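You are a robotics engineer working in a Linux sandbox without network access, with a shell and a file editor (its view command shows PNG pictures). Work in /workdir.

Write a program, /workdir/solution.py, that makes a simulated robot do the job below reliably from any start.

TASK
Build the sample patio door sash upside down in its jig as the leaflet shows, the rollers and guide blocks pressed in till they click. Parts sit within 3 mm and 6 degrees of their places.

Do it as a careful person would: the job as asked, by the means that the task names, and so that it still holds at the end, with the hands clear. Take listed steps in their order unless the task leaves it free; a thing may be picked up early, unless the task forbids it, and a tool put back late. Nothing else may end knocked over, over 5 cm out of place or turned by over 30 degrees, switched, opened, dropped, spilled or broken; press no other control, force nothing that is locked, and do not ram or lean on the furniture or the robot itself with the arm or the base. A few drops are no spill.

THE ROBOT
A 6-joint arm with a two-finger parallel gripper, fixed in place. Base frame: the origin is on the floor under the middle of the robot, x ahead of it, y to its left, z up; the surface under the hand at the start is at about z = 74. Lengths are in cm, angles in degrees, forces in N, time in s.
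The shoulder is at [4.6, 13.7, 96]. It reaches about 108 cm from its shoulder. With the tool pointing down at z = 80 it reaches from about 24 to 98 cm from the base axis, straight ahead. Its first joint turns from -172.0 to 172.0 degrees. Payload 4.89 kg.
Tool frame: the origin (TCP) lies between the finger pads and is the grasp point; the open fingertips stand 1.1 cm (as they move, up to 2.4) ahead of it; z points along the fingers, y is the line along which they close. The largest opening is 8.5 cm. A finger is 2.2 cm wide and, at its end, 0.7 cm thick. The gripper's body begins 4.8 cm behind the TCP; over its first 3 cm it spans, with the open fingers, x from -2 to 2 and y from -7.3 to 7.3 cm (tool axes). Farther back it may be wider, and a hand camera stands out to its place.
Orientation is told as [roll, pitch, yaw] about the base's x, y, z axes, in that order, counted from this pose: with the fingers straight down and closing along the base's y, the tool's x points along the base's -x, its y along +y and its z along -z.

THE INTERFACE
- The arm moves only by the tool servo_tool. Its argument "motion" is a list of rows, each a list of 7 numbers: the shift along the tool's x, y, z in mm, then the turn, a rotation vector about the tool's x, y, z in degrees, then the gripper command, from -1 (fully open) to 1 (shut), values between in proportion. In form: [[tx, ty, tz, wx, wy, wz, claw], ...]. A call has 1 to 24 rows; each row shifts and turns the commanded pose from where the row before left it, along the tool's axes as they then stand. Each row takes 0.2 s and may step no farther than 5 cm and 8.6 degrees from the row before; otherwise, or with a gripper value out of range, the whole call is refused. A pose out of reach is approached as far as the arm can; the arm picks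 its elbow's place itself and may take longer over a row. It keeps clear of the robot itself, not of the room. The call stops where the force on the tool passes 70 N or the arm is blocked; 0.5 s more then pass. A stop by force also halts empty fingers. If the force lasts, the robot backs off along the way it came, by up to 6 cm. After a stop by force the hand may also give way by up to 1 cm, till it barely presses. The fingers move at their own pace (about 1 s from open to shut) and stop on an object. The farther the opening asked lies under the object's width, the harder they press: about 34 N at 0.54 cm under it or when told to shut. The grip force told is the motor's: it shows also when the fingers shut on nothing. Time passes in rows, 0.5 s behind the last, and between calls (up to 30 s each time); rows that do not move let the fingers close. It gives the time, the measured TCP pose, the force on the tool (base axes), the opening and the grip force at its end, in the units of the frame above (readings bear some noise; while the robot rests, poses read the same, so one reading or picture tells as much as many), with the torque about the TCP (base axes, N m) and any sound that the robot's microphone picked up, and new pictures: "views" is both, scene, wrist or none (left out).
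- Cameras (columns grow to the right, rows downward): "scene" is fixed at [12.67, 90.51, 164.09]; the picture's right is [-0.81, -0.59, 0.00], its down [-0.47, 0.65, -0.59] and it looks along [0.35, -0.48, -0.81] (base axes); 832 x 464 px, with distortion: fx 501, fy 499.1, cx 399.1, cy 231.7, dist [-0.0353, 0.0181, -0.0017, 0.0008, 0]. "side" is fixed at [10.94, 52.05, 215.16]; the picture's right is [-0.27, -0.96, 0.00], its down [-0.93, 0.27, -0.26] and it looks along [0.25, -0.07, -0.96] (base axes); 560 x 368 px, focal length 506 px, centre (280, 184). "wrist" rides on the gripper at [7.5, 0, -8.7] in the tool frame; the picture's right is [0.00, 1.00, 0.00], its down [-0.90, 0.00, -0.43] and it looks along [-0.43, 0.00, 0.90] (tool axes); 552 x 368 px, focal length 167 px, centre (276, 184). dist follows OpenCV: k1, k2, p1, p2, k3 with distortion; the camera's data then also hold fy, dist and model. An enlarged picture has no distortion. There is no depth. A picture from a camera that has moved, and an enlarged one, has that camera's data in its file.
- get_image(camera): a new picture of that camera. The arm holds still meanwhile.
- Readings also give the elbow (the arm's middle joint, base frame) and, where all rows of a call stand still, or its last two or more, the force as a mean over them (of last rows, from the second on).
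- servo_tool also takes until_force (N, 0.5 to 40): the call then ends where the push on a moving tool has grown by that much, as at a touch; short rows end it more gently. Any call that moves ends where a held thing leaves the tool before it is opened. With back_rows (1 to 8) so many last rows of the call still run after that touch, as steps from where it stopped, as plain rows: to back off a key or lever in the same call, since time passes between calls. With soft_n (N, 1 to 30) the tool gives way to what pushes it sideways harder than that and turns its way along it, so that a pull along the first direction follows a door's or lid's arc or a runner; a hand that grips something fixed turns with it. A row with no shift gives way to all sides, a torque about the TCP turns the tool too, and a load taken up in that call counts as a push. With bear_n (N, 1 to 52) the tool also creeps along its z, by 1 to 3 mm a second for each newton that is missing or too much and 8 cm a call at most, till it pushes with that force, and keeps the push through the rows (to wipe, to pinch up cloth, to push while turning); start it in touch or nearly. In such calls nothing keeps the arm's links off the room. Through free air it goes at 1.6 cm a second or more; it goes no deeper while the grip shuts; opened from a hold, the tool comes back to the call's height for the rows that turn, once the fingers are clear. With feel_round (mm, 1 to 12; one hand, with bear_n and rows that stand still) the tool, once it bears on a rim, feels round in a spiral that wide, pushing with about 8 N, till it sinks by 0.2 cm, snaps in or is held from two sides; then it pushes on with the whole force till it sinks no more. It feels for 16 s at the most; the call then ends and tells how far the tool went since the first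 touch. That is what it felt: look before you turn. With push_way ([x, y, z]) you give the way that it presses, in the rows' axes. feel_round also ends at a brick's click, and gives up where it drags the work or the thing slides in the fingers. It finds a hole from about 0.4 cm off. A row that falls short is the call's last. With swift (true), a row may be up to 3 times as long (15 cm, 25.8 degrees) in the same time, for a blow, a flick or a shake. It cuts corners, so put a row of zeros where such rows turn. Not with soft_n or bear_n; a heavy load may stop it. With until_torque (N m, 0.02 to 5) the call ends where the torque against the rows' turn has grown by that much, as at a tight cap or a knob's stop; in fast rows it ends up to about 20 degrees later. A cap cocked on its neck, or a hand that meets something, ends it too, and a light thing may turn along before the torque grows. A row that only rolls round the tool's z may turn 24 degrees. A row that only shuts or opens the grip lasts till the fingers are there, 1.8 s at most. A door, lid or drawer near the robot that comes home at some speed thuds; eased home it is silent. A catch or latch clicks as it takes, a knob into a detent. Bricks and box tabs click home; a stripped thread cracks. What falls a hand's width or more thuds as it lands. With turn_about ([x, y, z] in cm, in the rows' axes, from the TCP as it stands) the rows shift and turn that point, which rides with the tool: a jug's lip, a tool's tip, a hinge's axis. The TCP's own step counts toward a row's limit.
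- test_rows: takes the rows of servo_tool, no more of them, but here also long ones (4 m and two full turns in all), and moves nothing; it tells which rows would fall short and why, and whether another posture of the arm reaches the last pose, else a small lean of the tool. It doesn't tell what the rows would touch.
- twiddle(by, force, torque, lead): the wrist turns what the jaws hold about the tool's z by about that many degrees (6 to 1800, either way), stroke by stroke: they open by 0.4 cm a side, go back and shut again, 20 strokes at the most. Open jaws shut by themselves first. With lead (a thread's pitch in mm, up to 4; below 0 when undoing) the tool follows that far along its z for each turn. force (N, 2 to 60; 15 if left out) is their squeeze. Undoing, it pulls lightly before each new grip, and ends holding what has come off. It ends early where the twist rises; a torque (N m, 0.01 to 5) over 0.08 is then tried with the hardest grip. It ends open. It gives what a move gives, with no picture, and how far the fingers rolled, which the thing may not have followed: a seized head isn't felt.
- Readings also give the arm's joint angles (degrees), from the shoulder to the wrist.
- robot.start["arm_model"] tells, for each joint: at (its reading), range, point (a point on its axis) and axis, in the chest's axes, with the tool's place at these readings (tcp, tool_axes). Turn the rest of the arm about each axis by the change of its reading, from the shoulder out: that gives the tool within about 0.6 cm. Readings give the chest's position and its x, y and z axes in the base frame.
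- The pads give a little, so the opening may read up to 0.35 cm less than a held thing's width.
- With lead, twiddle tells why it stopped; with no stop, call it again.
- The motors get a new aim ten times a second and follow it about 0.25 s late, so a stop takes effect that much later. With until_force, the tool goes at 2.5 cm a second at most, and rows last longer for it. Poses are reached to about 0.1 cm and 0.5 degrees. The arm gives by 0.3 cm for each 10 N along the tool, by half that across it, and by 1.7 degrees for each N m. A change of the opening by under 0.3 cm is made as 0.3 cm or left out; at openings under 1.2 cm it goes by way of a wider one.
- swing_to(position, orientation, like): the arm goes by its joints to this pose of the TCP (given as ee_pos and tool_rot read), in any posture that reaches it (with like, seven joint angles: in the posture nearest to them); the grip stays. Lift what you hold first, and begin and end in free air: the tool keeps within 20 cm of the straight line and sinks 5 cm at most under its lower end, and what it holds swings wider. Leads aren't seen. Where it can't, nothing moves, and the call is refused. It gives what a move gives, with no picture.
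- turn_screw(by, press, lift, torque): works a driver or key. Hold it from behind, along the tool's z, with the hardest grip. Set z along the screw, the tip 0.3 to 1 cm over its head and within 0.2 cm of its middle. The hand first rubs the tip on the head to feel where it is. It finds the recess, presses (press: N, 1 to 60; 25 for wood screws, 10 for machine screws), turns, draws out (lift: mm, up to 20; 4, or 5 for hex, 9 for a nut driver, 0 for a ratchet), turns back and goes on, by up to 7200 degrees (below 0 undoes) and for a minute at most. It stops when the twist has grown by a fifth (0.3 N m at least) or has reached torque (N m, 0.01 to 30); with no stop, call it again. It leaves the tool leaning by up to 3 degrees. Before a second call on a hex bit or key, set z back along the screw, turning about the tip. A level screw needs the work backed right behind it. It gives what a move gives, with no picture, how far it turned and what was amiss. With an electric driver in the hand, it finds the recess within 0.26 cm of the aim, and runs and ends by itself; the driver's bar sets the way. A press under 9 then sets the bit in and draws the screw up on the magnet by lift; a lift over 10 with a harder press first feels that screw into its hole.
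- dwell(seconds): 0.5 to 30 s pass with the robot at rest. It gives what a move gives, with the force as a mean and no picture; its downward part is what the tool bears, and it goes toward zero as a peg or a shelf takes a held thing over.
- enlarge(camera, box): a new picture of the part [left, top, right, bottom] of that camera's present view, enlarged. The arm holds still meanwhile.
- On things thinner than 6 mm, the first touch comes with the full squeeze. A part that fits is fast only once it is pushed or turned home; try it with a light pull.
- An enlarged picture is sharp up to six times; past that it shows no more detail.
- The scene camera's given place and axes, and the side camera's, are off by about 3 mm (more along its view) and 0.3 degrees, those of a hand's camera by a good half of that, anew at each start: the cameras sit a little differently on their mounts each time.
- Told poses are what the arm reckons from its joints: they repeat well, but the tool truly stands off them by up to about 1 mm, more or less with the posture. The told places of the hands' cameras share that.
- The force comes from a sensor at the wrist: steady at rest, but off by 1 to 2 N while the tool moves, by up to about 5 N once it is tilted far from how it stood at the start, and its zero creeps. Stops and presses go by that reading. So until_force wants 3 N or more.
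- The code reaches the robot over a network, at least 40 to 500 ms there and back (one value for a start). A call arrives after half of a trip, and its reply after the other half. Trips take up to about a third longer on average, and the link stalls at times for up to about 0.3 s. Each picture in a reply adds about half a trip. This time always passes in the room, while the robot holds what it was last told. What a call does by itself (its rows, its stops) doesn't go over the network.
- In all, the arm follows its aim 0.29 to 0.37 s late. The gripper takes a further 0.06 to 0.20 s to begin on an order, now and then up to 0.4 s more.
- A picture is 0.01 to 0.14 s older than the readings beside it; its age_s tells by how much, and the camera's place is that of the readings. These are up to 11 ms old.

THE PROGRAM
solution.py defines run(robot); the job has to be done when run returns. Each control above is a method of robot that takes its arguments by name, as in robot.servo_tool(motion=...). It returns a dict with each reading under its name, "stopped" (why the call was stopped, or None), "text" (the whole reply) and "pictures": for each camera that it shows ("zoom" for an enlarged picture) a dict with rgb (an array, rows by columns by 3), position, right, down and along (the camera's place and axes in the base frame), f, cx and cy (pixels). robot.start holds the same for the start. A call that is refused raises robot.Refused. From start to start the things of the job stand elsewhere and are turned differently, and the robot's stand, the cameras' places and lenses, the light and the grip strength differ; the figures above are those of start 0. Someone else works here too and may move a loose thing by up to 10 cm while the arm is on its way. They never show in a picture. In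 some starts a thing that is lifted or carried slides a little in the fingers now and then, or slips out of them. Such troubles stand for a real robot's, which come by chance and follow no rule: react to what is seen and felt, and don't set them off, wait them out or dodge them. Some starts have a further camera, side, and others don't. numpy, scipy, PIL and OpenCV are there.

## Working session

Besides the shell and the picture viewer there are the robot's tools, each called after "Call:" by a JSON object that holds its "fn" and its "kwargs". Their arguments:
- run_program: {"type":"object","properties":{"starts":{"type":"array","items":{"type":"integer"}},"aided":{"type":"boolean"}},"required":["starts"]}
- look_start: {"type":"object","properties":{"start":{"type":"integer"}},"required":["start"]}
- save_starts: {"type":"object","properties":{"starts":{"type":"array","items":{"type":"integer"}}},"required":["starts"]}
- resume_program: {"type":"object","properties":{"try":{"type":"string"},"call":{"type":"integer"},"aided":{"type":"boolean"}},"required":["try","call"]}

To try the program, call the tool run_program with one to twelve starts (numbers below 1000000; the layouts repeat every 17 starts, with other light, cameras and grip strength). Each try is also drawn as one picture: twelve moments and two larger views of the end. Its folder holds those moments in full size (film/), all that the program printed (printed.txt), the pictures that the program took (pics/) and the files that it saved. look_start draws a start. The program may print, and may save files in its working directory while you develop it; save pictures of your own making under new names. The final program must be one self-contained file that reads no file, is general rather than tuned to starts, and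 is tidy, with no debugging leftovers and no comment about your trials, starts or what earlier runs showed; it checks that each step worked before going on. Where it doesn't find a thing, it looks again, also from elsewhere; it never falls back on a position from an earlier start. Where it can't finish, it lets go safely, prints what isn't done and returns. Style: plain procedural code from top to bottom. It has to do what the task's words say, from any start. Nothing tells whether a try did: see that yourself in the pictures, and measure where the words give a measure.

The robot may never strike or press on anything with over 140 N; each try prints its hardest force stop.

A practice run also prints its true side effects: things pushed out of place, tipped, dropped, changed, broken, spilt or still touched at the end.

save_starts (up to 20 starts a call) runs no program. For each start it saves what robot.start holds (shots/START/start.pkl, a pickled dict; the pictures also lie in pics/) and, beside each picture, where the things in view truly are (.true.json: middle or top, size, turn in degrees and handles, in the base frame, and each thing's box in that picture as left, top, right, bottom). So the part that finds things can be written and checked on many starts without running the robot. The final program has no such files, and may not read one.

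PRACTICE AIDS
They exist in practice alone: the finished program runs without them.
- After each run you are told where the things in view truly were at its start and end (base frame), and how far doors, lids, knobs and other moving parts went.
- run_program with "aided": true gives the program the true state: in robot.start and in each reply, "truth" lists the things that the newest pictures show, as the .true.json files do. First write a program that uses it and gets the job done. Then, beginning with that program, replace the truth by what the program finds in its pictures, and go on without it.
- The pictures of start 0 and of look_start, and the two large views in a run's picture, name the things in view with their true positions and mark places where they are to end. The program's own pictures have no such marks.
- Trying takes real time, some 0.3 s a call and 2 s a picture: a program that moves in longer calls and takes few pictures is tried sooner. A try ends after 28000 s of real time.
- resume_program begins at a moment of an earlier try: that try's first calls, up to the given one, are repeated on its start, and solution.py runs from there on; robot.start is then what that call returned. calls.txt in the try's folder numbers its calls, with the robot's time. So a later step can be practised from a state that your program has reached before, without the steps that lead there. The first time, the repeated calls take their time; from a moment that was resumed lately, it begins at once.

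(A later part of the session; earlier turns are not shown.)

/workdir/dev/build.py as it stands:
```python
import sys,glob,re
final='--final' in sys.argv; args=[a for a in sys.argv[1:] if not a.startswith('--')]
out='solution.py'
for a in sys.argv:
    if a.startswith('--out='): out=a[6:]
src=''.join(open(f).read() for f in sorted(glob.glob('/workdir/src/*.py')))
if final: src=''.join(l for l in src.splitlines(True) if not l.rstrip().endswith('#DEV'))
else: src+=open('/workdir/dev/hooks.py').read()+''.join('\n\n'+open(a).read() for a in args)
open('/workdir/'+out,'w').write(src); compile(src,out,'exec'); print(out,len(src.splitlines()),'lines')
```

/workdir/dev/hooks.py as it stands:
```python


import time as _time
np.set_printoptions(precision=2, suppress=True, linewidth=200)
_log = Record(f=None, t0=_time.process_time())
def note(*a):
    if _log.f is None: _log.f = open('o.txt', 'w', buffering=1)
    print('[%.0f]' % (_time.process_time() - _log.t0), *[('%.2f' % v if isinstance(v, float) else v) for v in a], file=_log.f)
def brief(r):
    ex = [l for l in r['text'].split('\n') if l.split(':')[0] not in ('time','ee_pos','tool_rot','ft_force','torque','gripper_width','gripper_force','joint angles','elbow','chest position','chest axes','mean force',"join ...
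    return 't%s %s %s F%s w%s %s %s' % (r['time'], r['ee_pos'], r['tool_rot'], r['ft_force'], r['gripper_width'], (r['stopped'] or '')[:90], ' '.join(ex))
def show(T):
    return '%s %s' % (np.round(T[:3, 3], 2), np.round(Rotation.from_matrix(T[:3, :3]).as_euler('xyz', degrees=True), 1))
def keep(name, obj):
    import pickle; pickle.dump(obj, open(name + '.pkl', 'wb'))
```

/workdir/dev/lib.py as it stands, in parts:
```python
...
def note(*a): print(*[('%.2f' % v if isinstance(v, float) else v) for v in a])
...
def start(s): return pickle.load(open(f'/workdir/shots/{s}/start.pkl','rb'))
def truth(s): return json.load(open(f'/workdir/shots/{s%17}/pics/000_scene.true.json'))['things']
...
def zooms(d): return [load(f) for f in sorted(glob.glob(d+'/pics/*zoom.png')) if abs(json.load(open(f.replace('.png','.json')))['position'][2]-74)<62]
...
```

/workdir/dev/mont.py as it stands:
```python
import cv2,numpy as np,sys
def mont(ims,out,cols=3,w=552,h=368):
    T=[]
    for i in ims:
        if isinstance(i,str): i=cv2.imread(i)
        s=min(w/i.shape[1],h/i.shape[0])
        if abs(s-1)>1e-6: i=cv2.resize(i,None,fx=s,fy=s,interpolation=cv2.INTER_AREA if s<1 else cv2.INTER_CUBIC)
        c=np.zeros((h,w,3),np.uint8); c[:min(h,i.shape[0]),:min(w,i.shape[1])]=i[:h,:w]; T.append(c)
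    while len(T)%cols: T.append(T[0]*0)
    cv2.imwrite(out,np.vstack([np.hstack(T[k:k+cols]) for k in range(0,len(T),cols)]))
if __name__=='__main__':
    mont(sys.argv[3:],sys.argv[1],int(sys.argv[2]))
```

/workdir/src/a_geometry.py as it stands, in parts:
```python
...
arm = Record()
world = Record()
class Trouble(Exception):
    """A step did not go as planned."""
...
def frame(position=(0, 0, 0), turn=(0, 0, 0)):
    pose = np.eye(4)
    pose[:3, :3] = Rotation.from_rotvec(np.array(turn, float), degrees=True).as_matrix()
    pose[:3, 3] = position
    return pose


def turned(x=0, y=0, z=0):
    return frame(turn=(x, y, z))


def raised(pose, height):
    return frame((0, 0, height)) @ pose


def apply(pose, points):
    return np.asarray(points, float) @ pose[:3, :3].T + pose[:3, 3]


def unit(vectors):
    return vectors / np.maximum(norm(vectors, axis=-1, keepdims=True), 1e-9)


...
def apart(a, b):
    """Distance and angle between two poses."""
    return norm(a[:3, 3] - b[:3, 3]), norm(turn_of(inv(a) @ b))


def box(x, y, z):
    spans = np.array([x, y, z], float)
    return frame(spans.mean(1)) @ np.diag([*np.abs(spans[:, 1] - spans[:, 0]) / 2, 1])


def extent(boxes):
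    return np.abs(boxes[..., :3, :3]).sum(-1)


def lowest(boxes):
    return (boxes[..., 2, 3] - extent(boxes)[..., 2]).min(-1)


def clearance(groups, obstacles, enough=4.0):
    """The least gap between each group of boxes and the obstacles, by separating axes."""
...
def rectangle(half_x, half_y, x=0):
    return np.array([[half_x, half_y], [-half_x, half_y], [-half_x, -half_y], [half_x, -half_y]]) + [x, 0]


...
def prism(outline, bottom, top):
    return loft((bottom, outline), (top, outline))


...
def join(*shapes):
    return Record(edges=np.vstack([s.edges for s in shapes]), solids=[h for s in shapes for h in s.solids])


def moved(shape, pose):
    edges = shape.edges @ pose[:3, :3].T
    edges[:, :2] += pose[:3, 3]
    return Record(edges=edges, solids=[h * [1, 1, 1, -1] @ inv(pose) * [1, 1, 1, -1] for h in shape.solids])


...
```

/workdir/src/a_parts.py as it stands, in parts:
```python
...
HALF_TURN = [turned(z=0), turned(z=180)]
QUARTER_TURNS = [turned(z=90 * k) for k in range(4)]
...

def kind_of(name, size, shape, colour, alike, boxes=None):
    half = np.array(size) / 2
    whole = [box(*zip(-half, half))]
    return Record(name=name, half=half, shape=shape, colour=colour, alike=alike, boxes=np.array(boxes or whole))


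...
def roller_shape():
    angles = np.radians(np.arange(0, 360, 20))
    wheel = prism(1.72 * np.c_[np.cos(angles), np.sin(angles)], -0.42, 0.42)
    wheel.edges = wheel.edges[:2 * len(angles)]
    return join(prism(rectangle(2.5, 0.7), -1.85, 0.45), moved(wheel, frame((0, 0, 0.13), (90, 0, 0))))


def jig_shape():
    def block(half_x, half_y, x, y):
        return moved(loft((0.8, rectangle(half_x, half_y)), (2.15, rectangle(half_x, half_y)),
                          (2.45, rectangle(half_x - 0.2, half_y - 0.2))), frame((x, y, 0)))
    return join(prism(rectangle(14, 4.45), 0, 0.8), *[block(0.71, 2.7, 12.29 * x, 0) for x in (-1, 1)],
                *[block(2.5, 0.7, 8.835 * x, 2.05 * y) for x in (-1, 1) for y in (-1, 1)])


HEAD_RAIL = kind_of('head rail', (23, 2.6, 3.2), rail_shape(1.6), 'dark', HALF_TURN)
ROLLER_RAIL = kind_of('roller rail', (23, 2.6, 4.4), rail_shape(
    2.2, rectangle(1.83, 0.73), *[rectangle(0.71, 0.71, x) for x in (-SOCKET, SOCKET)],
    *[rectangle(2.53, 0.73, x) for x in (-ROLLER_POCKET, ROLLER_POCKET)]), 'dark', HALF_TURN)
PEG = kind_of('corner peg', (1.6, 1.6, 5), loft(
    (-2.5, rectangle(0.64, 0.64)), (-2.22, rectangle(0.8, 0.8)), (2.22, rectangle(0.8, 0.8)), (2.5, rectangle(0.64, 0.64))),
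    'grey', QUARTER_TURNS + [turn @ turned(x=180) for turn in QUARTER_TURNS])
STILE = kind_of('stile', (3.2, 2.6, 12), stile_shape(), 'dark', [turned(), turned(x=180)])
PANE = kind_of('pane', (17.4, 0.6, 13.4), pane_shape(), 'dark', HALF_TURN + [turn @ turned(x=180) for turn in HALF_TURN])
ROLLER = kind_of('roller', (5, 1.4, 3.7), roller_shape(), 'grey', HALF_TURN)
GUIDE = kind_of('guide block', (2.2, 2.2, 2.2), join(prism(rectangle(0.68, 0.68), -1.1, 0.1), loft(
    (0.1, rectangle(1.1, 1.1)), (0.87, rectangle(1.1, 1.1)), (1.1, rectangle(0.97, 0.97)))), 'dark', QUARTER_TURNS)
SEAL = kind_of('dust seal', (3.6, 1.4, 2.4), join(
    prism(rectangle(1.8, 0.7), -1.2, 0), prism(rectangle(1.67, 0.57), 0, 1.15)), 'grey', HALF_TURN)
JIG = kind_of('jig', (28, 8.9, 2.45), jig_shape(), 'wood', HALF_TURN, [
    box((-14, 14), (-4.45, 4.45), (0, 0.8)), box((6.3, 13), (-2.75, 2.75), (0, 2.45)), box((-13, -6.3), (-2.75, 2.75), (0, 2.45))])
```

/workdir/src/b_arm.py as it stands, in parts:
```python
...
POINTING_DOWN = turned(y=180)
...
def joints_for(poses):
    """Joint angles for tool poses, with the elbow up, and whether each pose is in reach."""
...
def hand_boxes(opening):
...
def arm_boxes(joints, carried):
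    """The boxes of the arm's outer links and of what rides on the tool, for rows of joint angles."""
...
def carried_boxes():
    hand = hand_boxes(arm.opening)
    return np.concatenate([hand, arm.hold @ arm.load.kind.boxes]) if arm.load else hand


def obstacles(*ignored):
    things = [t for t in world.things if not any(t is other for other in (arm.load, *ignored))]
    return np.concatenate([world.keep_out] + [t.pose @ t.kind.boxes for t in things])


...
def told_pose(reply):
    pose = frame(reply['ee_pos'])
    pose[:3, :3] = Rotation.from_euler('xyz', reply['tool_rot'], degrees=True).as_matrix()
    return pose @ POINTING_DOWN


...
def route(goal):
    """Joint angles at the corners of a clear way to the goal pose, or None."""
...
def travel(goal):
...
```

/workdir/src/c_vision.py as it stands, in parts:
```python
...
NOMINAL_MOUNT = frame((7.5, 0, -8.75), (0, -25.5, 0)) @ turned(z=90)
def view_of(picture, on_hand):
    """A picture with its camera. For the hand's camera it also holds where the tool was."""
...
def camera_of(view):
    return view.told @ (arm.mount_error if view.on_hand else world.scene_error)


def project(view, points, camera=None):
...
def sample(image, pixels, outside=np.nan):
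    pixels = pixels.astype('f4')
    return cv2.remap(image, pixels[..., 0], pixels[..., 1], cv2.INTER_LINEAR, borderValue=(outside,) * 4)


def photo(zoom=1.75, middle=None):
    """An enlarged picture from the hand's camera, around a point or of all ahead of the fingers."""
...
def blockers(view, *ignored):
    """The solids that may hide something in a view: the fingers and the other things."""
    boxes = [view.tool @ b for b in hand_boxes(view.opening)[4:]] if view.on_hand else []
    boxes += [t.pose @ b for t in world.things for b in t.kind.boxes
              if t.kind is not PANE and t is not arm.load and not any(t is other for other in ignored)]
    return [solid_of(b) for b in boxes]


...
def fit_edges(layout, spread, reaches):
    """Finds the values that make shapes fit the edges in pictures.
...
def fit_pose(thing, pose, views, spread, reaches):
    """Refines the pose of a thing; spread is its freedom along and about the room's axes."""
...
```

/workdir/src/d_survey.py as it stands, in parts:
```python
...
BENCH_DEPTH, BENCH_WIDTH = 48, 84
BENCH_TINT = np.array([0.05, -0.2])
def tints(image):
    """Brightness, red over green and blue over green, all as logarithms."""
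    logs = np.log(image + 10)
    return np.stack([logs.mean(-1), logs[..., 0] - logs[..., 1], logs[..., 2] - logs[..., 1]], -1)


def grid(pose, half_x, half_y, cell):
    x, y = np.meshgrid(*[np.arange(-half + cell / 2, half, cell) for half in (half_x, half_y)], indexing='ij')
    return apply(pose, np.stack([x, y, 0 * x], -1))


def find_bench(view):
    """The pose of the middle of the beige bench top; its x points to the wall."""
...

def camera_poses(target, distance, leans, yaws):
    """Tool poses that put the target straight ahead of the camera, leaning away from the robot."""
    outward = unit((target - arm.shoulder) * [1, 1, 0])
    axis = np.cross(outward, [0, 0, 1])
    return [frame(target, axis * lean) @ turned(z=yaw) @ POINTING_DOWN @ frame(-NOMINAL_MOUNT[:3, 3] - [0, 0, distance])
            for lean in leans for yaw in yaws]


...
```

View /workdir/pics/m1.png

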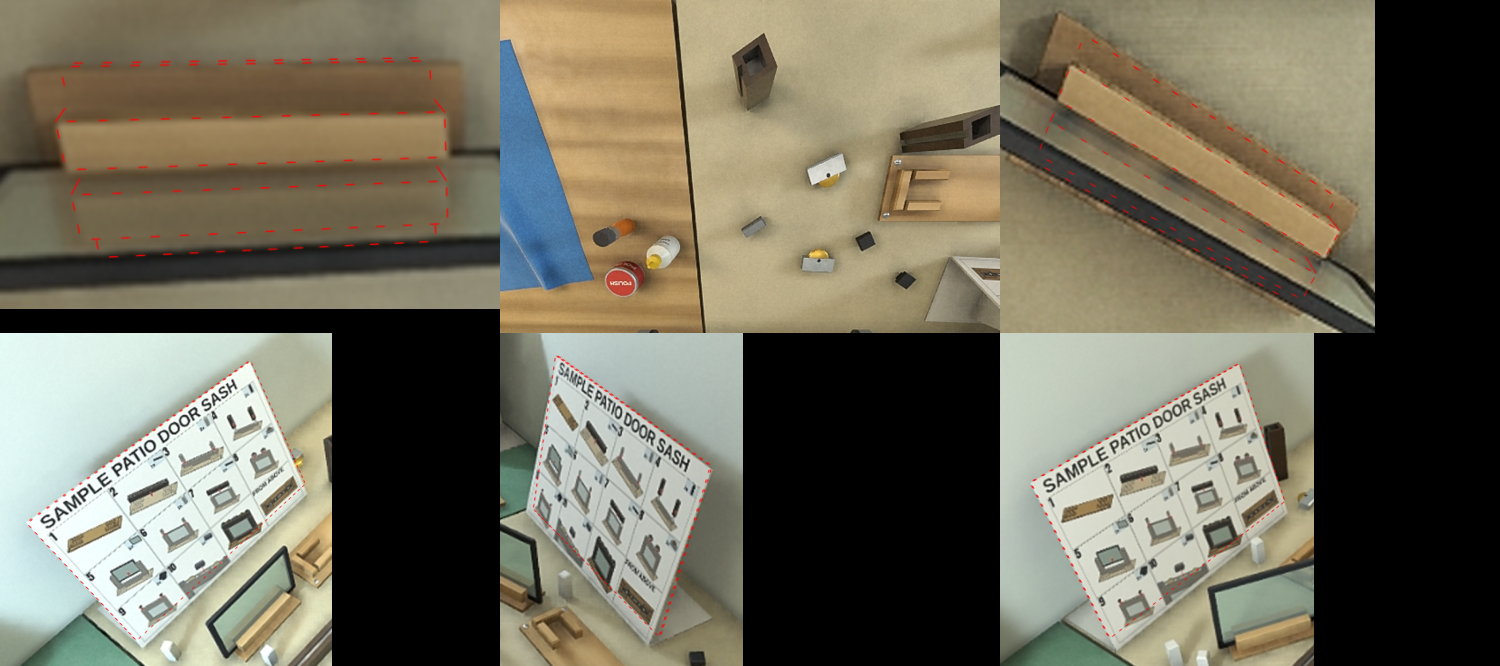

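```bash
cd /workdir; python3 - <<'E'
import re
p='src/a_parts.py'; s=open(p).read()
s=s.replace('''def kind_of(name, size, shape, colour, alike, boxes=None):
    half = np.array(size) / 2
    whole = [box(*zip(-half, half))]
    return Record(name=name, half=half, shape=shape, colour=colour, alike=alike, boxes=np.array(boxes or whole))
''','''def kind_of(name, size, shape, colour, alike, boxes=None, bulk=None):
    """alike are the turns that leave a thing looking the same; bulk is the box that has its colour."""
    half = np.array(size) / 2
    whole = box(*zip(-half, half))
    return Record(name=name, half=half, shape=shape, colour=colour, alike=alike,
                  boxes=np.array(boxes or [whole]), bulk=whole if bulk is None else bulk)
''')
s=s.replace("roller_shape(), 'grey', HALF_TURN)","roller_shape(), 'grey', HALF_TURN,\n                 bulk=box((-2.5, 2.5), (-0.7, 0.7), (-1.85, 0.45)))")
s=s[:s.index("JIG = kind_of")]+'''JIG_BOXES = [box((-14, 14), (-4.45, 4.45), (0, 0.8)), box((6.3, 13), (-2.75, 2.75), (0, 2.45)),
             box((-13, -6.3), (-2.75, 2.75), (0, 2.45))]
JIG = kind_of('jig', (28, 8.9, 0), jig_shape(), 'wood', HALF_TURN, JIG_BOXES, JIG_BOXES[0])
HOLDER_BOXES = [box((-7, 7), (-3, 3), (0, 0.8)), box((-6, 6), (-1.8, 1.8), (0, 3))]
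HOLDER = kind_of('pane holder', (14, 6, 0), join(prism(rectangle(7, 3), 0, 0.8), *[
    prism(rectangle(6, 0.7) + [0, y], 0.8, 3) for y in (-1.1, 1.1)]), 'wood', HALF_TURN, HOLDER_BOXES, HOLDER_BOXES[0])
LEAFLET = kind_of('leaflet', (0, 42, 0), moved(prism(rectangle(0.1, 21, 0.1), 0, 30.7), turned(y=16)), 'grey', [turned()],
                  [turned(y=16) @ box((0, 4), (-21, 21), (0, 30.7)), box((3, 12.5), (-21, 21), (0, 14))])
STOCK = [(HEAD_RAIL, 1), (ROLLER_RAIL, 1), (PANE, 1), (STILE, 2), (PEG, 4), (ROLLER, 2), (GUIDE, 2), (SEAL, 1)]
'''
open(p,'w').write(s)
E
cat >> src/d_survey.py <<'E'


# ---------------------------------------------------------------- finding things on the bench

CELL = 0.25
FLAT = (1, 1, 0, 0, 0, 8)


def ramp(values, low, high):
    return np.clip((values - low) / (high - low), 0, 1)


def colour_maps(view):
    """For each colour, how well a pixel goes with it: 1 if it has it, 0 on the bench, 0.4 on other things."""
    seen = tints(cv2.GaussianBlur(view.image, (0, 0), 0.8))
    on_bench = sample(seen, project(view, grid(world.bench, 23, 41, 0.5))).reshape(-1, 3)
    on_bench = on_bench[norm(on_bench[:, 1:] - BENCH_TINT, axis=1) < 0.2]
    bench = np.median(on_bench if len(on_bench) > 50 else seen.reshape(-1, 3), 0)
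    light, red, blue = (seen - bench).transpose(2, 0, 1)
    dark = ramp(light, -0.5, -0.85)
    maps = dict(dark=dark, grey=ramp(blue - red / 2, 0.05, 0.11) * ramp(light, -1.15, -0.85),
                wood=ramp(red - blue, 0.12, 0.22) * (1 - dark))
    other = 0.4 * np.max(list(maps.values()), 0)
    return {colour: np.maximum(share, other).astype('f4') for colour, share in maps.items()}


def covered(view, things):
    """The pixels that the things and the fingers take up."""
    mask = np.zeros(view.image.shape[:2], 'u1')
    corners = np.array(list(itertools.product((-1, 1), repeat=3)))
    boxes = [t.pose @ b for t in things for b in t.kind.boxes if t.kind is not PANE]
    for some_box in boxes + list(view.tool @ hand_boxes(view.opening)[4:]):
        pixels = np.clip(project(view, apply(some_box, corners)), -9000, 9000)
        cv2.fillConvexPoly(mask, cv2.convexHull(np.round(pixels).astype('i4')), 1)
    return cv2.dilate(mask, np.ones((3, 3))) > 0


def colour_slice(views, maps, height):
    """How well all views agree on a colour, over a plane at some height above the bench."""
    points = grid(raised(world.bench, height), BENCH_DEPTH / 2 + 3, BENCH_WIDTH / 2 + 9, CELL)
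    corners = points[[0, 0, -1, -1], [0, -1, 0, -1]]
    cells = np.array([[0, 0], [1, 0], [0, 1], [1, 1]]) * (np.array(points.shape[1::-1]) - 1)
    logs = []
    for view, share in zip(views, maps):
        camera = camera_of(view)
        lens = np.array([[view.focal[0], 0, view.centre[0]], [0, view.focal[1], view.centre[1]], [0, 0, 1]])
        warp = np.linalg.lstsq(np.c_[cells, np.ones(4)], apply(inv(camera), corners) @ lens.T, rcond=None)[0].T
        logs.append(np.log(0.08 + cv2.warpPerspective(share, warp, points.shape[1::-1], borderValue=np.nan,
                                                      flags=cv2.INTER_LINEAR | cv2.WARP_INVERSE_MAP)))
    count = np.isfinite(logs).sum(0)
    return np.where(count > 0, np.exp((np.nansum(logs, 0) + 0.5 * np.log(0.3)) / (count + 0.5)) - 0.08, 0).astype('f4')


def rectangles_in(plane, half, yaws, wanted, open_sides=(0, 1, 2, 3)):
    """Where rectangles of a size stand out from a slice: (score, pose on the bench), best first."""
    span = int(norm(plane.shape)) + 1
    inner = np.maximum(np.round((np.array(half) - 0.2) / CELL).astype(int), 1)
    near = inner + 3
    far = near + 3
    strips = [(near[0], far[0], -inner[1], inner[1]), (-far[0], -near[0], -inner[1], inner[1]),
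              (-inner[0], inner[0], near[1], far[1]), (-inner[0], inner[0], -far[1], -near[1])]
    peaks, edge = [], far.max()
    for yaw in yaws:
        warp = cv2.getRotationMatrix2D((span / 2 - 0.5, span / 2 - 0.5), yaw, 1)
        warp[:, 2] += np.array(plane.shape[::-1]) / 2 - span / 2
        sums = cv2.integral(np.pad(cv2.warpAffine(plane, warp, (span, span), flags=cv2.INTER_LINEAR | cv2.WARP_INVERSE_MAP), edge),
                            sdepth=cv2.CV_32F)

        def mean(top, bottom, left, right):
            a, b, c, d = (sums[edge + i:edge + i + span, edge + j:edge + j + span] for i in (top, bottom) for j in (left, right))
            return (a - b - c + d) / ((bottom - top) * (right - left))

        sides = np.array([mean(*strips[k]) for k in open_sides])
        score = mean(-inner[0], inner[0], -inner[1], inner[1]) - 0.5 * (sides.max(0) + sides.mean(0))
        for _ in range(wanted):
            _, best, _, (column, row) = cv2.minMaxLoc(score)
            cv2.circle(score, (column, row), int(max(inner.min() * 2, inner.max(), 6)), -1, -1)
            peaks.append((best, world.bench @ turned(z=yaw) @ frame(np.array([row - span / 2, column - span / 2, 0]) * CELL)))
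    chosen = []
    for score, pose in sorted(peaks, key=lambda peak: -peak[0]):
        if score > 0.15 and all(norm(pose[:3, 3] - other[:3, 3]) > max(min(half), 0.5 * max(half), 1.5) for _, other in chosen):
            chosen.append((score, pose))
    return chosen[:wanted]


def same_pose(kind, a, b, distance=0.5, angle=10):
    return any(np.all(np.array(apart(a, b @ turn)) < (distance, angle)) for turn in kind.alike)


def resting_ways(kind):
    """The different ways a thing can stand on a flat top, grouped by the axis that points up."""
    if kind in (JIG, HOLDER):
        return [[turned()]]
    groups = []
    for up in (turned(), turned(x=90), turned(y=90)):
        ways = []
        for way in (turn @ flip @ up for flip in (turned(), turned(x=180)) for turn in HALF_TURN):
            if not any(same_pose(kind, way, spun @ other) for other in ways for spun in [turned()]) and not any(
                    same_pose(kind, way, spun @ other) for other in sum(groups, []) for spun in QUARTER_TURNS):
                ways.append(way)
        groups += [ways] if ways else []
    return groups


def standing(kind, way, foot):
    """The pose of a thing that stands in a way on a spot."""
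    return foot @ frame((0, 0, np.abs(way[2, :3]) @ kind.half)) @ way


def candidates(kind, ways, views, maps, wanted, floor=0.0):
    """Likely poses of a thing that rests in one of the ways, as (merit, thing)."""
    bulk = standing(kind, ways[0], frame((0, 0, floor))) @ kind.bulk
    half = extent(bulk)
    plane = colour_slice(views, [m[kind.colour] for m in maps], bulk[2, 3] + half[2] - 0.15)
    step = np.clip(np.degrees(0.5 / half[:2].max()), 2.5, 15)
    found = []
    for score, spot in rectangles_in(plane, half[:2], np.arange(0, 90 if half[0] == half[1] else 180, step), wanted):
        thing, fits = Record(kind=kind, built=False), []
        for way in ways:
            pose = standing(kind, way, raised(spot, floor))
            pose[:2, 3] += spot[:2, 3] - (pose @ kind.bulk)[:2, 3]
            fits.append(fit_pose(thing, pose, views, (1, 1, 0, 2, 2, 8) if floor else FLAT, (0.5, 0.3, 0.2)))
        thing.pose, thing.quality = max(fits, key=lambda fit: fit[1])
        thing.score = score  #DEV
        thing.fits = [fit[1] for fit in fits]  #DEV
        found.append((score * thing.quality, thing))
    return found
E
cat > dev/t3.py <<'E'
exec(open('/workdir/dev/lib.py').read())
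import time
NAMES={'head rail':HEAD_RAIL,'corner peg':PEG,'sash stile':STILE,'acrylic pane':PANE,'roller rail':ROLLER_RAIL,'dust seal':SEAL,'sash roller':ROLLER,'guide block':GUIDE}
for k,n in STOCK: print(k.name,[len(g) for g in resting_ways(k)],end='; ')
for s in map(int,sys.argv[1:]):
    V=zooms(f'runs/013_start{s}')[:7]; world.bench=find_bench(view_of(start(s%17)['pictures']['scene'],False)); t0=time.time()
    maps=[colour_maps(v) for v in V]; TT=truth(s)
    for kind,n in [(JIG,1),(HOLDER,1)]+STOCK:
        for g,ways in enumerate(resting_ways(kind)):
            o=[]
            for m,t in candidates(kind,ways,V,maps,n+2,0.8 if kind is PANE and g==0 else 0):
                near=min(TT,key=lambda u:norm(u['centre']-t.pose[:3,3])); d=norm(near['centre']-t.pose[:3,3])
                o.append('%s%.2f*%.2f'%('OK(%.1f)'%d if NAMES.get(near['name']) is kind and d<.6 else '',t.score,t.quality))
            print(kind.name,g,*o,'  t%.1f'%(time.time()-t0))
E
python3 dev/t3.py 13
```

```text
head rail [2, 2, 2]; roller rail [2, 2, 2]; pane [1, 1, 1]; stile [2, 2, 2]; corner peg [1, 1]; roller [2, 2, 2]; guide block [2, 2]; dust seal [2, 2, 2]; bench 0.95 [72. 47. 74.] [0. 0. 0.]
jig 0 0.72*0.66 0.37*0.15 0.32*0.25   t0.6
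pane holder 0 0.37*0.70 0.33*0.19 0.31*0.19   t1.0
head rail 0 0.36*0.27 OK(0.3)0.23*0.67 0.18*0.18   t1.5
head rail 1 0.46*0.37 OK(0.6)0.23*0.54 0.19*0.19   t2.1
head rail 2 0.30*0.17 0.28*0.17 0.26*0.33   t2.3
roller rail 0 0.35*0.36 0.22*0.45 0.18*0.21   t2.8
roller rail 1 0.41*0.23 0.20*0.25 0.17*0.19   t3.3
roller rail 2 0.27*0.14 0.24*0.16 0.24*0.30   t3.6
pane 0 0.42*0.49 0.24*0.17 0.20*0.17   t4.0
pane 1 0.15*0.15   t4.3
pane 2 0.28*0.30 0.23*0.25 0.23*0.20   t4.6
stile 0 OK(0.2)0.50*0.42 OK(0.3)0.30*0.30 0.23*0.26 0.23*0.19   t4.8
stile 1 0.27*0.26 0.24*0.16 0.23*0.18 0.22*0.17   t5.2
stile 2 0.24*0.18 0.24*0.17 0.24*0.23 0.21*0.19   t5.6
corner peg 0 OK(0.2)0.81*0.62 OK(0.3)0.79*0.64 OK(0.3)0.77*0.70 0.68*0.32 OK(0.2)0.64*0.69 0.51*0.30   t5.8
corner peg 1 0.71*0.49 0.67*0.40 0.54*0.37 0.46*0.19 0.43*0.25 0.40*0.41   t6.0
roller 0 0.69*0.45 0.63*0.45 0.58*0.39 0.49*0.34   t6.2
roller 1 OK(0.2)0.74*0.72 OK(0.2)0.62*0.65 0.52*0.24 0.43*0.32   t6.4
roller 2 0.64*0.28 0.63*0.35 0.62*0.42 0.57*0.32   t6.6
guide block 0 OK(0.3)0.62*0.76 OK(0.3)0.57*0.75 0.50*0.19 0.48*0.34   t6.8
guide block 1 OK(0.3)0.62*0.46 OK(0.3)0.57*0.46 0.50*0.24 0.48*0.34   t7.0
dust seal 0 OK(0.3)0.70*0.59 0.65*0.43 0.63*0.28   t7.2
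dust seal 1 0.60*0.36 0.58*0.47 0.58*0.39   t7.3
dust seal 2 0.65*0.45 0.63*0.33 0.63*0.37   t7.5
```

```bash
cd /workdir; python3 - <<'E'
p='src/d_survey.py'; s=open(p).read()
a=s.index('def camera_poses'); b=s.index('# ---------------------------------------------------------------- finding things on the bench')
s=s[:a]+'''def keep_out_around(bench):
    """The wall, and the room that things on the neighbouring benches may take up."""
    back, side = BENCH_DEPTH / 2, BENCH_WIDTH / 2
    boxes = [box((back - 0.5, back + 40), (-200, 200), (-70, 150))]
    for sign in (-1, 1):
        boxes += [box((-back, back), sign * np.array([side + 2.5, side + 60]), (0, 11)),
                  box((4, back), sign * np.array([side + 6, side + 60]), (0, 33))]
    return bench @ np.array(boxes)


def looking(eye, target, yaw):
    """The tool pose with the camera at eye and the fingers parallel to its line of sight to the target."""
    sight = unit(target - eye)
    lean = unit(np.cross([0, 0, -1], sight)) * np.degrees(np.arccos(-sight[2]))
    return frame(eye, lean) @ turned(z=yaw) @ POINTING_DOWN @ frame(-NOMINAL_MOUNT[:3, 3])


def usable(poses, carried, around, margin):
    joints, reached = joints_for(poses)
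    boxes = arm_boxes(joints[reached], carried)
    reached[reached] = (clearance(boxes, around) > margin) & (lowest(boxes) > world.top + margin)
    return reached


def look_from(eye, target, yaw, zoom=1.75):
    """A picture of the target from the nearest spot to eye that the arm can get to, or None."""
    inward = unit((arm.shoulder - eye) * [1, 1, 0])
    shifts = sorted((inward * back + [0, 0, up] for back in range(0, 40, 3) for up in range(0, 20, 3)), key=norm)
    poses = np.array([looking(eye + shift, target, yaw) for shift in shifts])
    for pose in poses[usable(poses, carried_boxes(), obstacles(), 2.5)][:3]:
        if route(pose):
            travel(pose)
            return photo(zoom, target if zoom > 1.75 else None)
    return None


def survey_views(shift=0):
    """Pictures of the whole bench from a row of spots before it and a row above it."""
    spots = [(-25, -28), (6, -30), (6, -6), (-25, -4), (-25, 20), (5, 18), (2, 38), (-25, 40)]
    ends = apply(world.bench, [(0, -30, 0), (0, 30, 0)])
    if norm(ends - arm.aim[:3, 3], axis=1).argmin():
        spots.reverse()
    views = [look_from(apply(world.bench, (x + shift, y - shift, 42)), apply(world.bench, (-5, 0.8 * y, 0)), 0) for x, y in spots]
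    return [view for view in views if view]


def calibrate(views):
    """Finds how the hand's camera really sits, from pictures of the jig with the hand turned different ways."""
    middle = world.jig.pose[:3, 3]
    extra = [look_from(middle + [0, 0, 28], middle, yaw) for yaw in (-100, -15, 70, 155)]
    views = views + [view for view in extra if view]
    solids = [blockers(view, world.jig) for view in views]

    def guess(values):
        return frame(values[:3], values[3:6]), world.jig.pose @ frame(values[6:9], (0, 0, values[9]))

    def layout(values):
        error, pose = guess(values)
        return [(view, view.told @ error, JIG.shape, pose, s) for view, s in zip(views, solids)]

    values, quality = fit_edges(layout, [0.06] * 3 + [0.1] * 3 + [1, 1, 0.03, 3], (0.5, 0.35, 0.25, 0.15, 0.1, 0.1))
    note('calibration', values, quality)  #DEV
    arm.mount_error, world.jig.pose = guess(values)
    return views


'''+s[b:]
s+='''

def find_leaflet(views, maps):
    plane = colour_slice(views, [m['grey'] for m in maps], 0.5)
    leaflet, fits = Record(kind=LEAFLET, built=False), []
    for score, spot in rectangles_in(plane, (1.5, 21), np.arange(-30, 31, 2), 3, open_sides=(1, 3)):
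        pose, quality = fit_pose(leaflet, spot @ frame((-1.5, 0, 0)), views, FLAT, (1.5, 1, 0.6, 0.3))
        note('leaflet', score, quality, show(pose))  #DEV
        fits.append((score * quality, pose))
    if not fits:
        raise Trouble('the leaflet was not found')
    leaflet.pose = max(fits, key=lambda fit: fit[0])[1]
    return leaflet
'''
open(p,'w').write(s)
E
cat > dev/m_survey.py <<'E'
def begin(the_robot):
    global robot
    robot=the_robot; st=robot.start
    arm.reply=st; arm.aim=told_pose(st); arm.claw=-1.; arm.opening=8.52; arm.load=None; arm.mount_error=np.eye(4); arm.shoulder=np.array([6,0,96.])
    world.top=74.; world.scene_error=np.eye(4); world.things=[]
    sv=view_of(st['pictures']['scene'],False)
    world.bench=find_bench(sv)
    world.keep_out=np.concatenate([keep_out_around(world.bench),world.bench@np.array([box((9,24),(-5,42),(0,15)),box((13,24),(-5,42),(0,31)),box((-24,24),(-42,42),(0,15))])])
def run(the_robot):
    begin(the_robot)
    V=survey_views(); maps=[colour_maps(v) for v in V]
    world.jig=max(candidates(JIG,resting_ways(JIG)[0],V,maps,2),key=lambda c:c[0])[1]
    find_leaflet(V,maps)
    calibrate(V); note(show(world.jig.pose)); keep('cal',(arm.mount_error,world.jig.pose)); keep('truth',world.truth)
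E
python3 dev/build.py dev/m_survey.py
```

```text
solution.py 828 lines
```

Call:
{"fn": "run_program", "kwargs": {"starts": [17,3,9,11,13,32], "aided": true}}

```text
start 17: the program ran to its end; ended at 34 s after 24 calls; force stops 0; side effects: none; picture: runs/014_start17/film.png
truly, at the start (base frame, cm): head rail middle [46.0, 69.7, 75.6], turned -92.0 degrees; corner peg middle [51.1, 71.7, 76.5], turned 2.0 degrees; corner peg middle [50.3, 53.8, 76.5], turned 32.0 degrees; corner peg middle [41.0, 56.9, 76.5], turned -129.0 degrees; corner peg middle [64.7, 80.7, 76.5], turned 114.0 degrees; sash stile middle [62.5, 19.0, 80.0], turned -43.0 degrees; sash stile middle [67.4, 34.1, 80.0], turned 73.0 degrees; acrylic pane middle [57.2, 67.4, 81.5], turned -90.0 degrees; roller rail middle [43.3, 39.2, 76.2], turned -97.0 degrees; dust seal middle [43.3, 3.6, 75.2], turned -63.0 degrees; sash roller middle [48.5, 21.9, 74.7], turned -135.0 degrees; guide block middle [64.1, 24.6, 75.1], turned 112.0 degrees; sash roller middle [78.2, 35.8, 74.7], turned -90.0 degrees; guide block middle [49.2, 15.1, 75.1], turned 136.0 degrees; oil bottle middle [67.0, -4.3, 78.9], turned -90.0 degrees; track brush middle [63.7, -10.3, 78.3], turned -90.0 degrees
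truly, at the end (base frame, cm): head rail middle [46.0, 69.7, 75.6], turned -92.0 degrees; corner peg middle [51.1, 71.7, 76.5], turned 2.0 degrees; corner peg middle [50.3, 53.8, 76.5], turned 32.0 degrees; corner peg middle [41.0, 56.9, 76.5], turned -129.0 degrees; corner peg middle [64.7, 80.7, 76.5], turned 114.0 degrees; sash stile middle [62.5, 19.0, 80.0], turned -43.0 degrees; sash stile middle [67.4, 34.1, 80.0], turned 73.0 degrees; acrylic pane middle [57.2, 67.4, 81.5], turned -90.0 degrees; roller rail middle [43.3, 39.2, 76.2], turned -97.0 degrees; dust seal middle [43.3, 3.6, 75.2], turned -63.0 degrees; sash roller middle [48.5, 21.9, 74.7], turned -135.0 degrees; guide block middle [64.1, 24.6, 75.1], turned 112.0 degrees; sash roller middle [78.2, 35.8, 74.7], turned -90.0 degrees; guide block middle [49.2, 15.1, 75.1], turned 136.0 degrees; pane holder middle [57.4, 67.4, 75.5], turned -90.0 degrees; leaflet middle [76.4, 61.9, 88.7], turned -90.0 degrees

start 3: the program ran to its end; ended at 35 s after 24 calls; force stops 0; side effects: none; picture: runs/014_start3/film.png
truly, at the start (base frame, cm): head rail middle [58.8, 56.7, 75.6], turned 114.0 degrees; corner peg middle [70.7, 63.6, 76.5], turned -122.0 degrees; corner peg middle [71.5, 55.5, 76.5], turned 103.0 degrees; corner peg middle [83.6, 52.6, 76.5], turned -9.0 degrees; corner peg middle [53.5, 39.1, 76.5], turned -105.0 degrees; sash stile middle [68.5, 8.3, 80.0], turned 175.0 degrees; sash stile middle [69.9, 14.2, 80.0], turned -145.0 degrees; acrylic pane middle [78.6, 62.2, 81.5], turned -89.0 degrees; roller rail middle [60.2, 30.4, 76.2], turned -81.0 degrees; dust seal middle [91.7, 24.9, 75.2], turned -89.0 degrees; sash roller middle [68.9, -2.2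, 74.7], turned -1.0 degrees; guide block middle [68.0, 21.8, 75.1], turned -170.0 degrees; sash roller middle [81.0, 12.1, 74.7], turned -113.0 degrees; guide block middle [59.9, 16.0, 75.1], turned -91.0 degrees
truly, at the end (base frame, cm): head rail middle [58.8, 56.7, 75.6], turned 114.0 degrees; corner peg middle [70.7, 63.6, 76.5], turned -122.0 degrees; corner peg middle [71.5, 55.5, 76.5], turned 103.0 degrees; corner peg middle [83.6, 52.6, 76.5], turned -9.0 degrees; corner peg middle [53.5, 39.1, 76.5], turned -105.0 degrees; sash stile middle [68.5, 8.3, 80.0], turned 175.0 degrees; sash stile middle [69.9, 14.2, 80.0], turned -145.0 degrees; acrylic pane middle [78.6, 62.2, 81.5], turned -89.0 degrees; roller rail middle [60.2, 30.4, 76.2], turned -81.0 degrees; dust seal middle [91.7, 24.9, 75.2], turned -89.0 degrees; sash roller middle [68.9, -2.2, 74.7], turned -1.0 degrees; guide block middle [68.0, 21.8, 75.1], turned -170.0 degrees; sash roller middle [81.0, 12.1, 74.7], turned -113.0 degrees; guide block middle [59.9, 16.0, 75.1], turned -91.0 degrees; leaflet middle [93.0, 52.7, 88.7], turned -89.0 degrees; pane holder middle [78.9, 62.2, 75.5], turned -89.0 degrees

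start 9: the program ran to its end; ended at 38 s after 24 calls; force stops 0; side effects: none; picture: runs/014_start9/film.png
truly, at the start (base frame, cm): head rail middle [48.4, 43.7, 75.6], turned 90.0 degrees; corner peg middle [58.8, 60.5, 76.5], turned -52.0 degrees; corner peg middle [55.2, 70.6, 76.5], turned 152.0 degrees; corner peg middle [49.4, 74.2, 76.5], turned 155.0 degrees; corner peg middle [54.2, 63.8, 76.5], turned 54.0 degrees; sash stile middle [69.4, 22.1, 80.0], turned -55.0 degrees; sash stile middle [66.3, 10.9, 80.0], turned -177.0 degrees; acrylic pane middle [66.0, 64.1, 81.5], turned -97.0 degrees; roller rail middle [53.6, 40.2, 76.2], turned -88.0 degrees; dust seal middle [76.6, 8.0, 75.2], turned -166.0 degrees; sash roller middle [56.0, 18.3, 74.7], turned -135.0 degrees; guide block middle [74.1, 14.4, 75.1], turned 106.0 degrees; sash roller middle [78.1, 26.3, 74.7], turned -130.0 degrees; guide block middle [53.7, 11.2, 75.1], turned 37.0 degrees; oil bottle middle [72.0, -9.3, 78.9], turned -90.0 degrees; track brush middle [68.7, -15.3, 78.3], turned -90.0 degrees
truly, at the end (base frame, cm): head rail middle [48.4, 43.7, 75.6], turned 90.0 degrees; corner peg middle [58.8, 60.5, 76.5], turned -52.0 degrees; corner peg middle [55.2, 70.6, 76.5], turned 152.0 degrees; corner peg middle [49.4, 74.2, 76.5], turned 155.0 degrees; corner peg middle [54.2, 63.8, 76.5], turned 54.0 degrees; sash stile middle [69.4, 22.1, 80.0], turned -55.0 degrees; sash stile middle [66.3, 10.9, 80.0], turned -177.0 degrees; acrylic pane middle [66.0, 64.1, 81.5], turned -97.0 degrees; roller rail middle [53.6, 40.2, 76.2], turned -88.0 degrees; dust seal middle [76.6, 8.0, 75.2], turned -166.0 degrees; sash roller middle [56.0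, 18.3, 74.7], turned -135.0 degrees; guide block middle [74.1, 14.4, 75.1], turned 106.0 degrees; sash roller middle [78.1, 26.3, 74.7], turned -130.0 degrees; guide block middle [53.7, 11.2, 75.1], turned 37.0 degrees; leaflet middle [81.7, 55.8, 88.7], turned -92.0 degrees; pane holder middle [66.2, 64.1, 75.5], turned -97.0 degrees

start 11: the program ran to its end; ended at 36 s after 24 calls; force stops 0; side effects: none; picture: runs/014_start11/film.png
truly, at the start (base frame, cm): head rail middle [54.1, 70.6, 75.6], turned -91.0 degrees; corner peg middle [66.6, 79.9, 76.5], turned 123.0 degrees; corner peg middle [77.1, 55.7, 76.5], turned 80.0 degrees; corner peg middle [49.3, 59.4, 76.5], turned -90.0 degrees; corner peg middle [71.9, 81.1, 76.5], turned 69.0 degrees; sash stile middle [61.6, 7.3, 80.0], turned 117.0 degrees; sash stile middle [90.8, 34.1, 80.0], turned 66.0 degrees; acrylic pane middle [63.6, 68.2, 81.5], turned -122.0 degrees; roller rail middle [55.7, 44.8, 76.2], turned -106.0 degrees; dust seal middle [56.2, 11.2, 75.2], turned 8.0 degrees; sash roller middle [70.9, 21.5, 74.7], turned -61.0 degrees; guide block middle [62.1, 20.4, 75.1], turned -2.0 degrees; sash roller middle [81.0, 37.2, 74.7], turned 100.0 degrees; guide block middle [72.8, 15.5, 75.1], turned -70.0 degrees; oil bottle middle [77.0, -4.3, 78.9], turned -90.0 degrees; track brush middle [73.7, -10.3, 78.3], turned -90.0 degrees
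truly, at the end (base frame, cm): head rail middle [54.1, 70.6, 75.6], turned -91.0 degrees; corner peg middle [66.6, 79.9, 76.5], turned 123.0 degrees; corner peg middle [77.1, 55.7, 76.5], turned 80.0 degrees; corner peg middle [49.3, 59.4, 76.5], turned -90.0 degrees; corner peg middle [71.9, 81.1, 76.5], turned 69.0 degrees; sash stile middle [61.6, 7.3, 80.0], turned 117.0 degrees; sash stile middle [90.8, 34.1, 80.0], turned 66.0 degrees; acrylic pane middle [63.6, 68.2, 81.5], turned -122.0 degrees; roller rail middle [55.7, 44.8, 76.2], turned -106.0 degrees; dust seal middle [56.2, 11.2, 75.2], turned 8.0 degrees; sash roller middle [70.9, 21.5, 74.7], turned -61.0 degrees; guide block middle [62.1, 20.4, 75.1], turned -2.0 degrees; sash roller middle [81.0, 37.2, 74.7], turned 100.0 degrees; guide block middle [72.8, 15.5, 75.1], turned -70.0 degrees; pane holder middle [63.8, 68.0, 75.5], turned -122.0 degrees; leaflet middle [87.7, 63.5, 88.7], turned -90.0 degrees

start 13: the program ran to its end; ended at 35 s after 24 calls; force stops 0; side effects: none; picture: runs/014_start13/film.png
truly, at the start (base frame, cm): head rail middle [54.6, 71.9, 75.6], turned -90.0 degrees; corner peg middle [63.5, 65.4, 76.5], turned 13.0 degrees; corner peg middle [67.0, 70.2, 76.5], turned -156.0 degrees; corner peg middle [59.4, 77.8, 76.5], turned 119.0 degrees; corner peg middle [68.7, 65.5, 76.5], turned -152.0 degrees; sash stile middle [80.0, 16.6, 80.0], turned -86.0 degrees; sash stile middle [74.7, 51.5, 80.0], turned -105.0 degrees; acrylic pane middle [73.3, 79.5, 81.5], turned -89.0 degrees; roller rail middle [55.8, 41.4, 76.2], turned -98.0 degrees; dust seal middle [61.1, 24.2, 75.2], turned -98.0 degrees; sash roller middle [58.2, 16.7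, 74.7], turned -174.0 degrees; guide block middle [72.2, 25.7, 75.1], turned 126.0 degrees; sash roller middle [86.5, 38.6, 74.7], turned 110.0 degrees; guide block middle [66.1, 30.4, 75.1], turned -156.0 degrees
truly, at the end (base frame, cm): head rail middle [54.6, 71.9, 75.6], turned -90.0 degrees; corner peg middle [63.5, 65.4, 76.5], turned 13.0 degrees; corner peg middle [67.0, 70.2, 76.5], turned -156.0 degrees; corner peg middle [59.4, 77.8, 76.5], turned 119.0 degrees; corner peg middle [68.7, 65.5, 76.5], turned -152.0 degrees; sash stile middle [80.0, 16.6, 80.0], turned -86.0 degrees; sash stile middle [74.7, 51.5, 80.0], turned -105.0 degrees; acrylic pane middle [73.3, 79.5, 81.5], turned -89.0 degrees; roller rail middle [55.8, 41.4, 76.2], turned -98.0 degrees; dust seal middle [61.1, 24.2, 75.2], turned -98.0 degrees; sash roller middle [58.2, 16.7, 74.7], turned -174.0 degrees; guide block middle [72.2, 25.7, 75.1], turned 126.0 degrees; sash roller middle [86.5, 38.6, 74.7], turned 110.0 degrees; guide block middle [66.1, 30.4, 75.1], turned -156.0 degrees; leaflet middle [86.1, 67.5, 88.7], turned -92.0 degrees; pane holder middle [73.6, 79.5, 75.5], turned -89.0 degrees

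start 32: the program ran to its end; ended at 37 s after 24 calls; force stops 0; side effects: none; picture: runs/014_start32/film.png
truly, at the start (base frame, cm): head rail middle [64.6, 53.3, 75.6], turned -86.0 degrees; corner peg middle [67.5, 36.8, 76.5], turned -174.0 degrees; corner peg middle [70.7, 62.5, 76.5], turned 157.0 degrees; corner peg middle [72.9, 71.9, 76.5], turned 4.0 degrees; corner peg middle [69.8, 44.6, 76.5], turned 144.0 degrees; sash stile middle [98.7, 2.3, 80.0], turned -154.0 degrees; sash stile middle [69.1, 28.3, 80.0], turned -130.0 degrees; acrylic pane middle [83.1, 61.0, 81.5], turned -98.0 degrees; roller rail middle [63.6, 24.1, 76.2], turned -91.0 degrees; dust seal middle [90.9, 28.3, 75.2], turned -1.0 degrees; sash roller middle [69.1, 9.2, 74.7], turned -102.0 degrees; guide block middle [68.8, -0.1, 75.1], turned -17.0 degrees; sash roller middle [91.7, 8.4, 74.7], turned -79.0 degrees; guide block middle [71.2, 16.5, 75.1], turned -34.0 degrees
truly, at the end (base frame, cm): head rail middle [64.6, 53.3, 75.6], turned -86.0 degrees; corner peg middle [67.5, 36.8, 76.5], turned -174.0 degrees; corner peg middle [70.7, 62.5, 76.5], turned 157.0 degrees; corner peg middle [72.9, 71.9, 76.5], turned 4.0 degrees; corner peg middle [69.8, 44.6, 76.5], turned 144.0 degrees; sash stile middle [98.7, 2.3, 80.0], turned -154.0 degrees; sash stile middle [69.1, 28.3, 80.0], turned -130.0 degrees; acrylic pane middle [83.1, 61.0, 81.5], turned -98.0 degrees; roller rail middle [63.6, 24.1, 76.2], turned -91.0 degrees; dust seal middle [90.9, 28.3, 75.2], turned -1.0 degrees; sash roller middle [69.1, 9.2, 74.7], turned -102.0 degrees; guide block middle [68.8, -0.1, 75.1], turned -17.0 degrees; sash roller middle [91.7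, 8.4, 74.7], turned -79.0 degrees; guide block middle [71.2, 16.5, 75.1], turned -34.0 degrees; leaflet middle [97.9, 52.5, 88.7], turned -90.0 degrees; pane holder middle [83.3, 61.0, 75.5], turned -98.0 degrees
```

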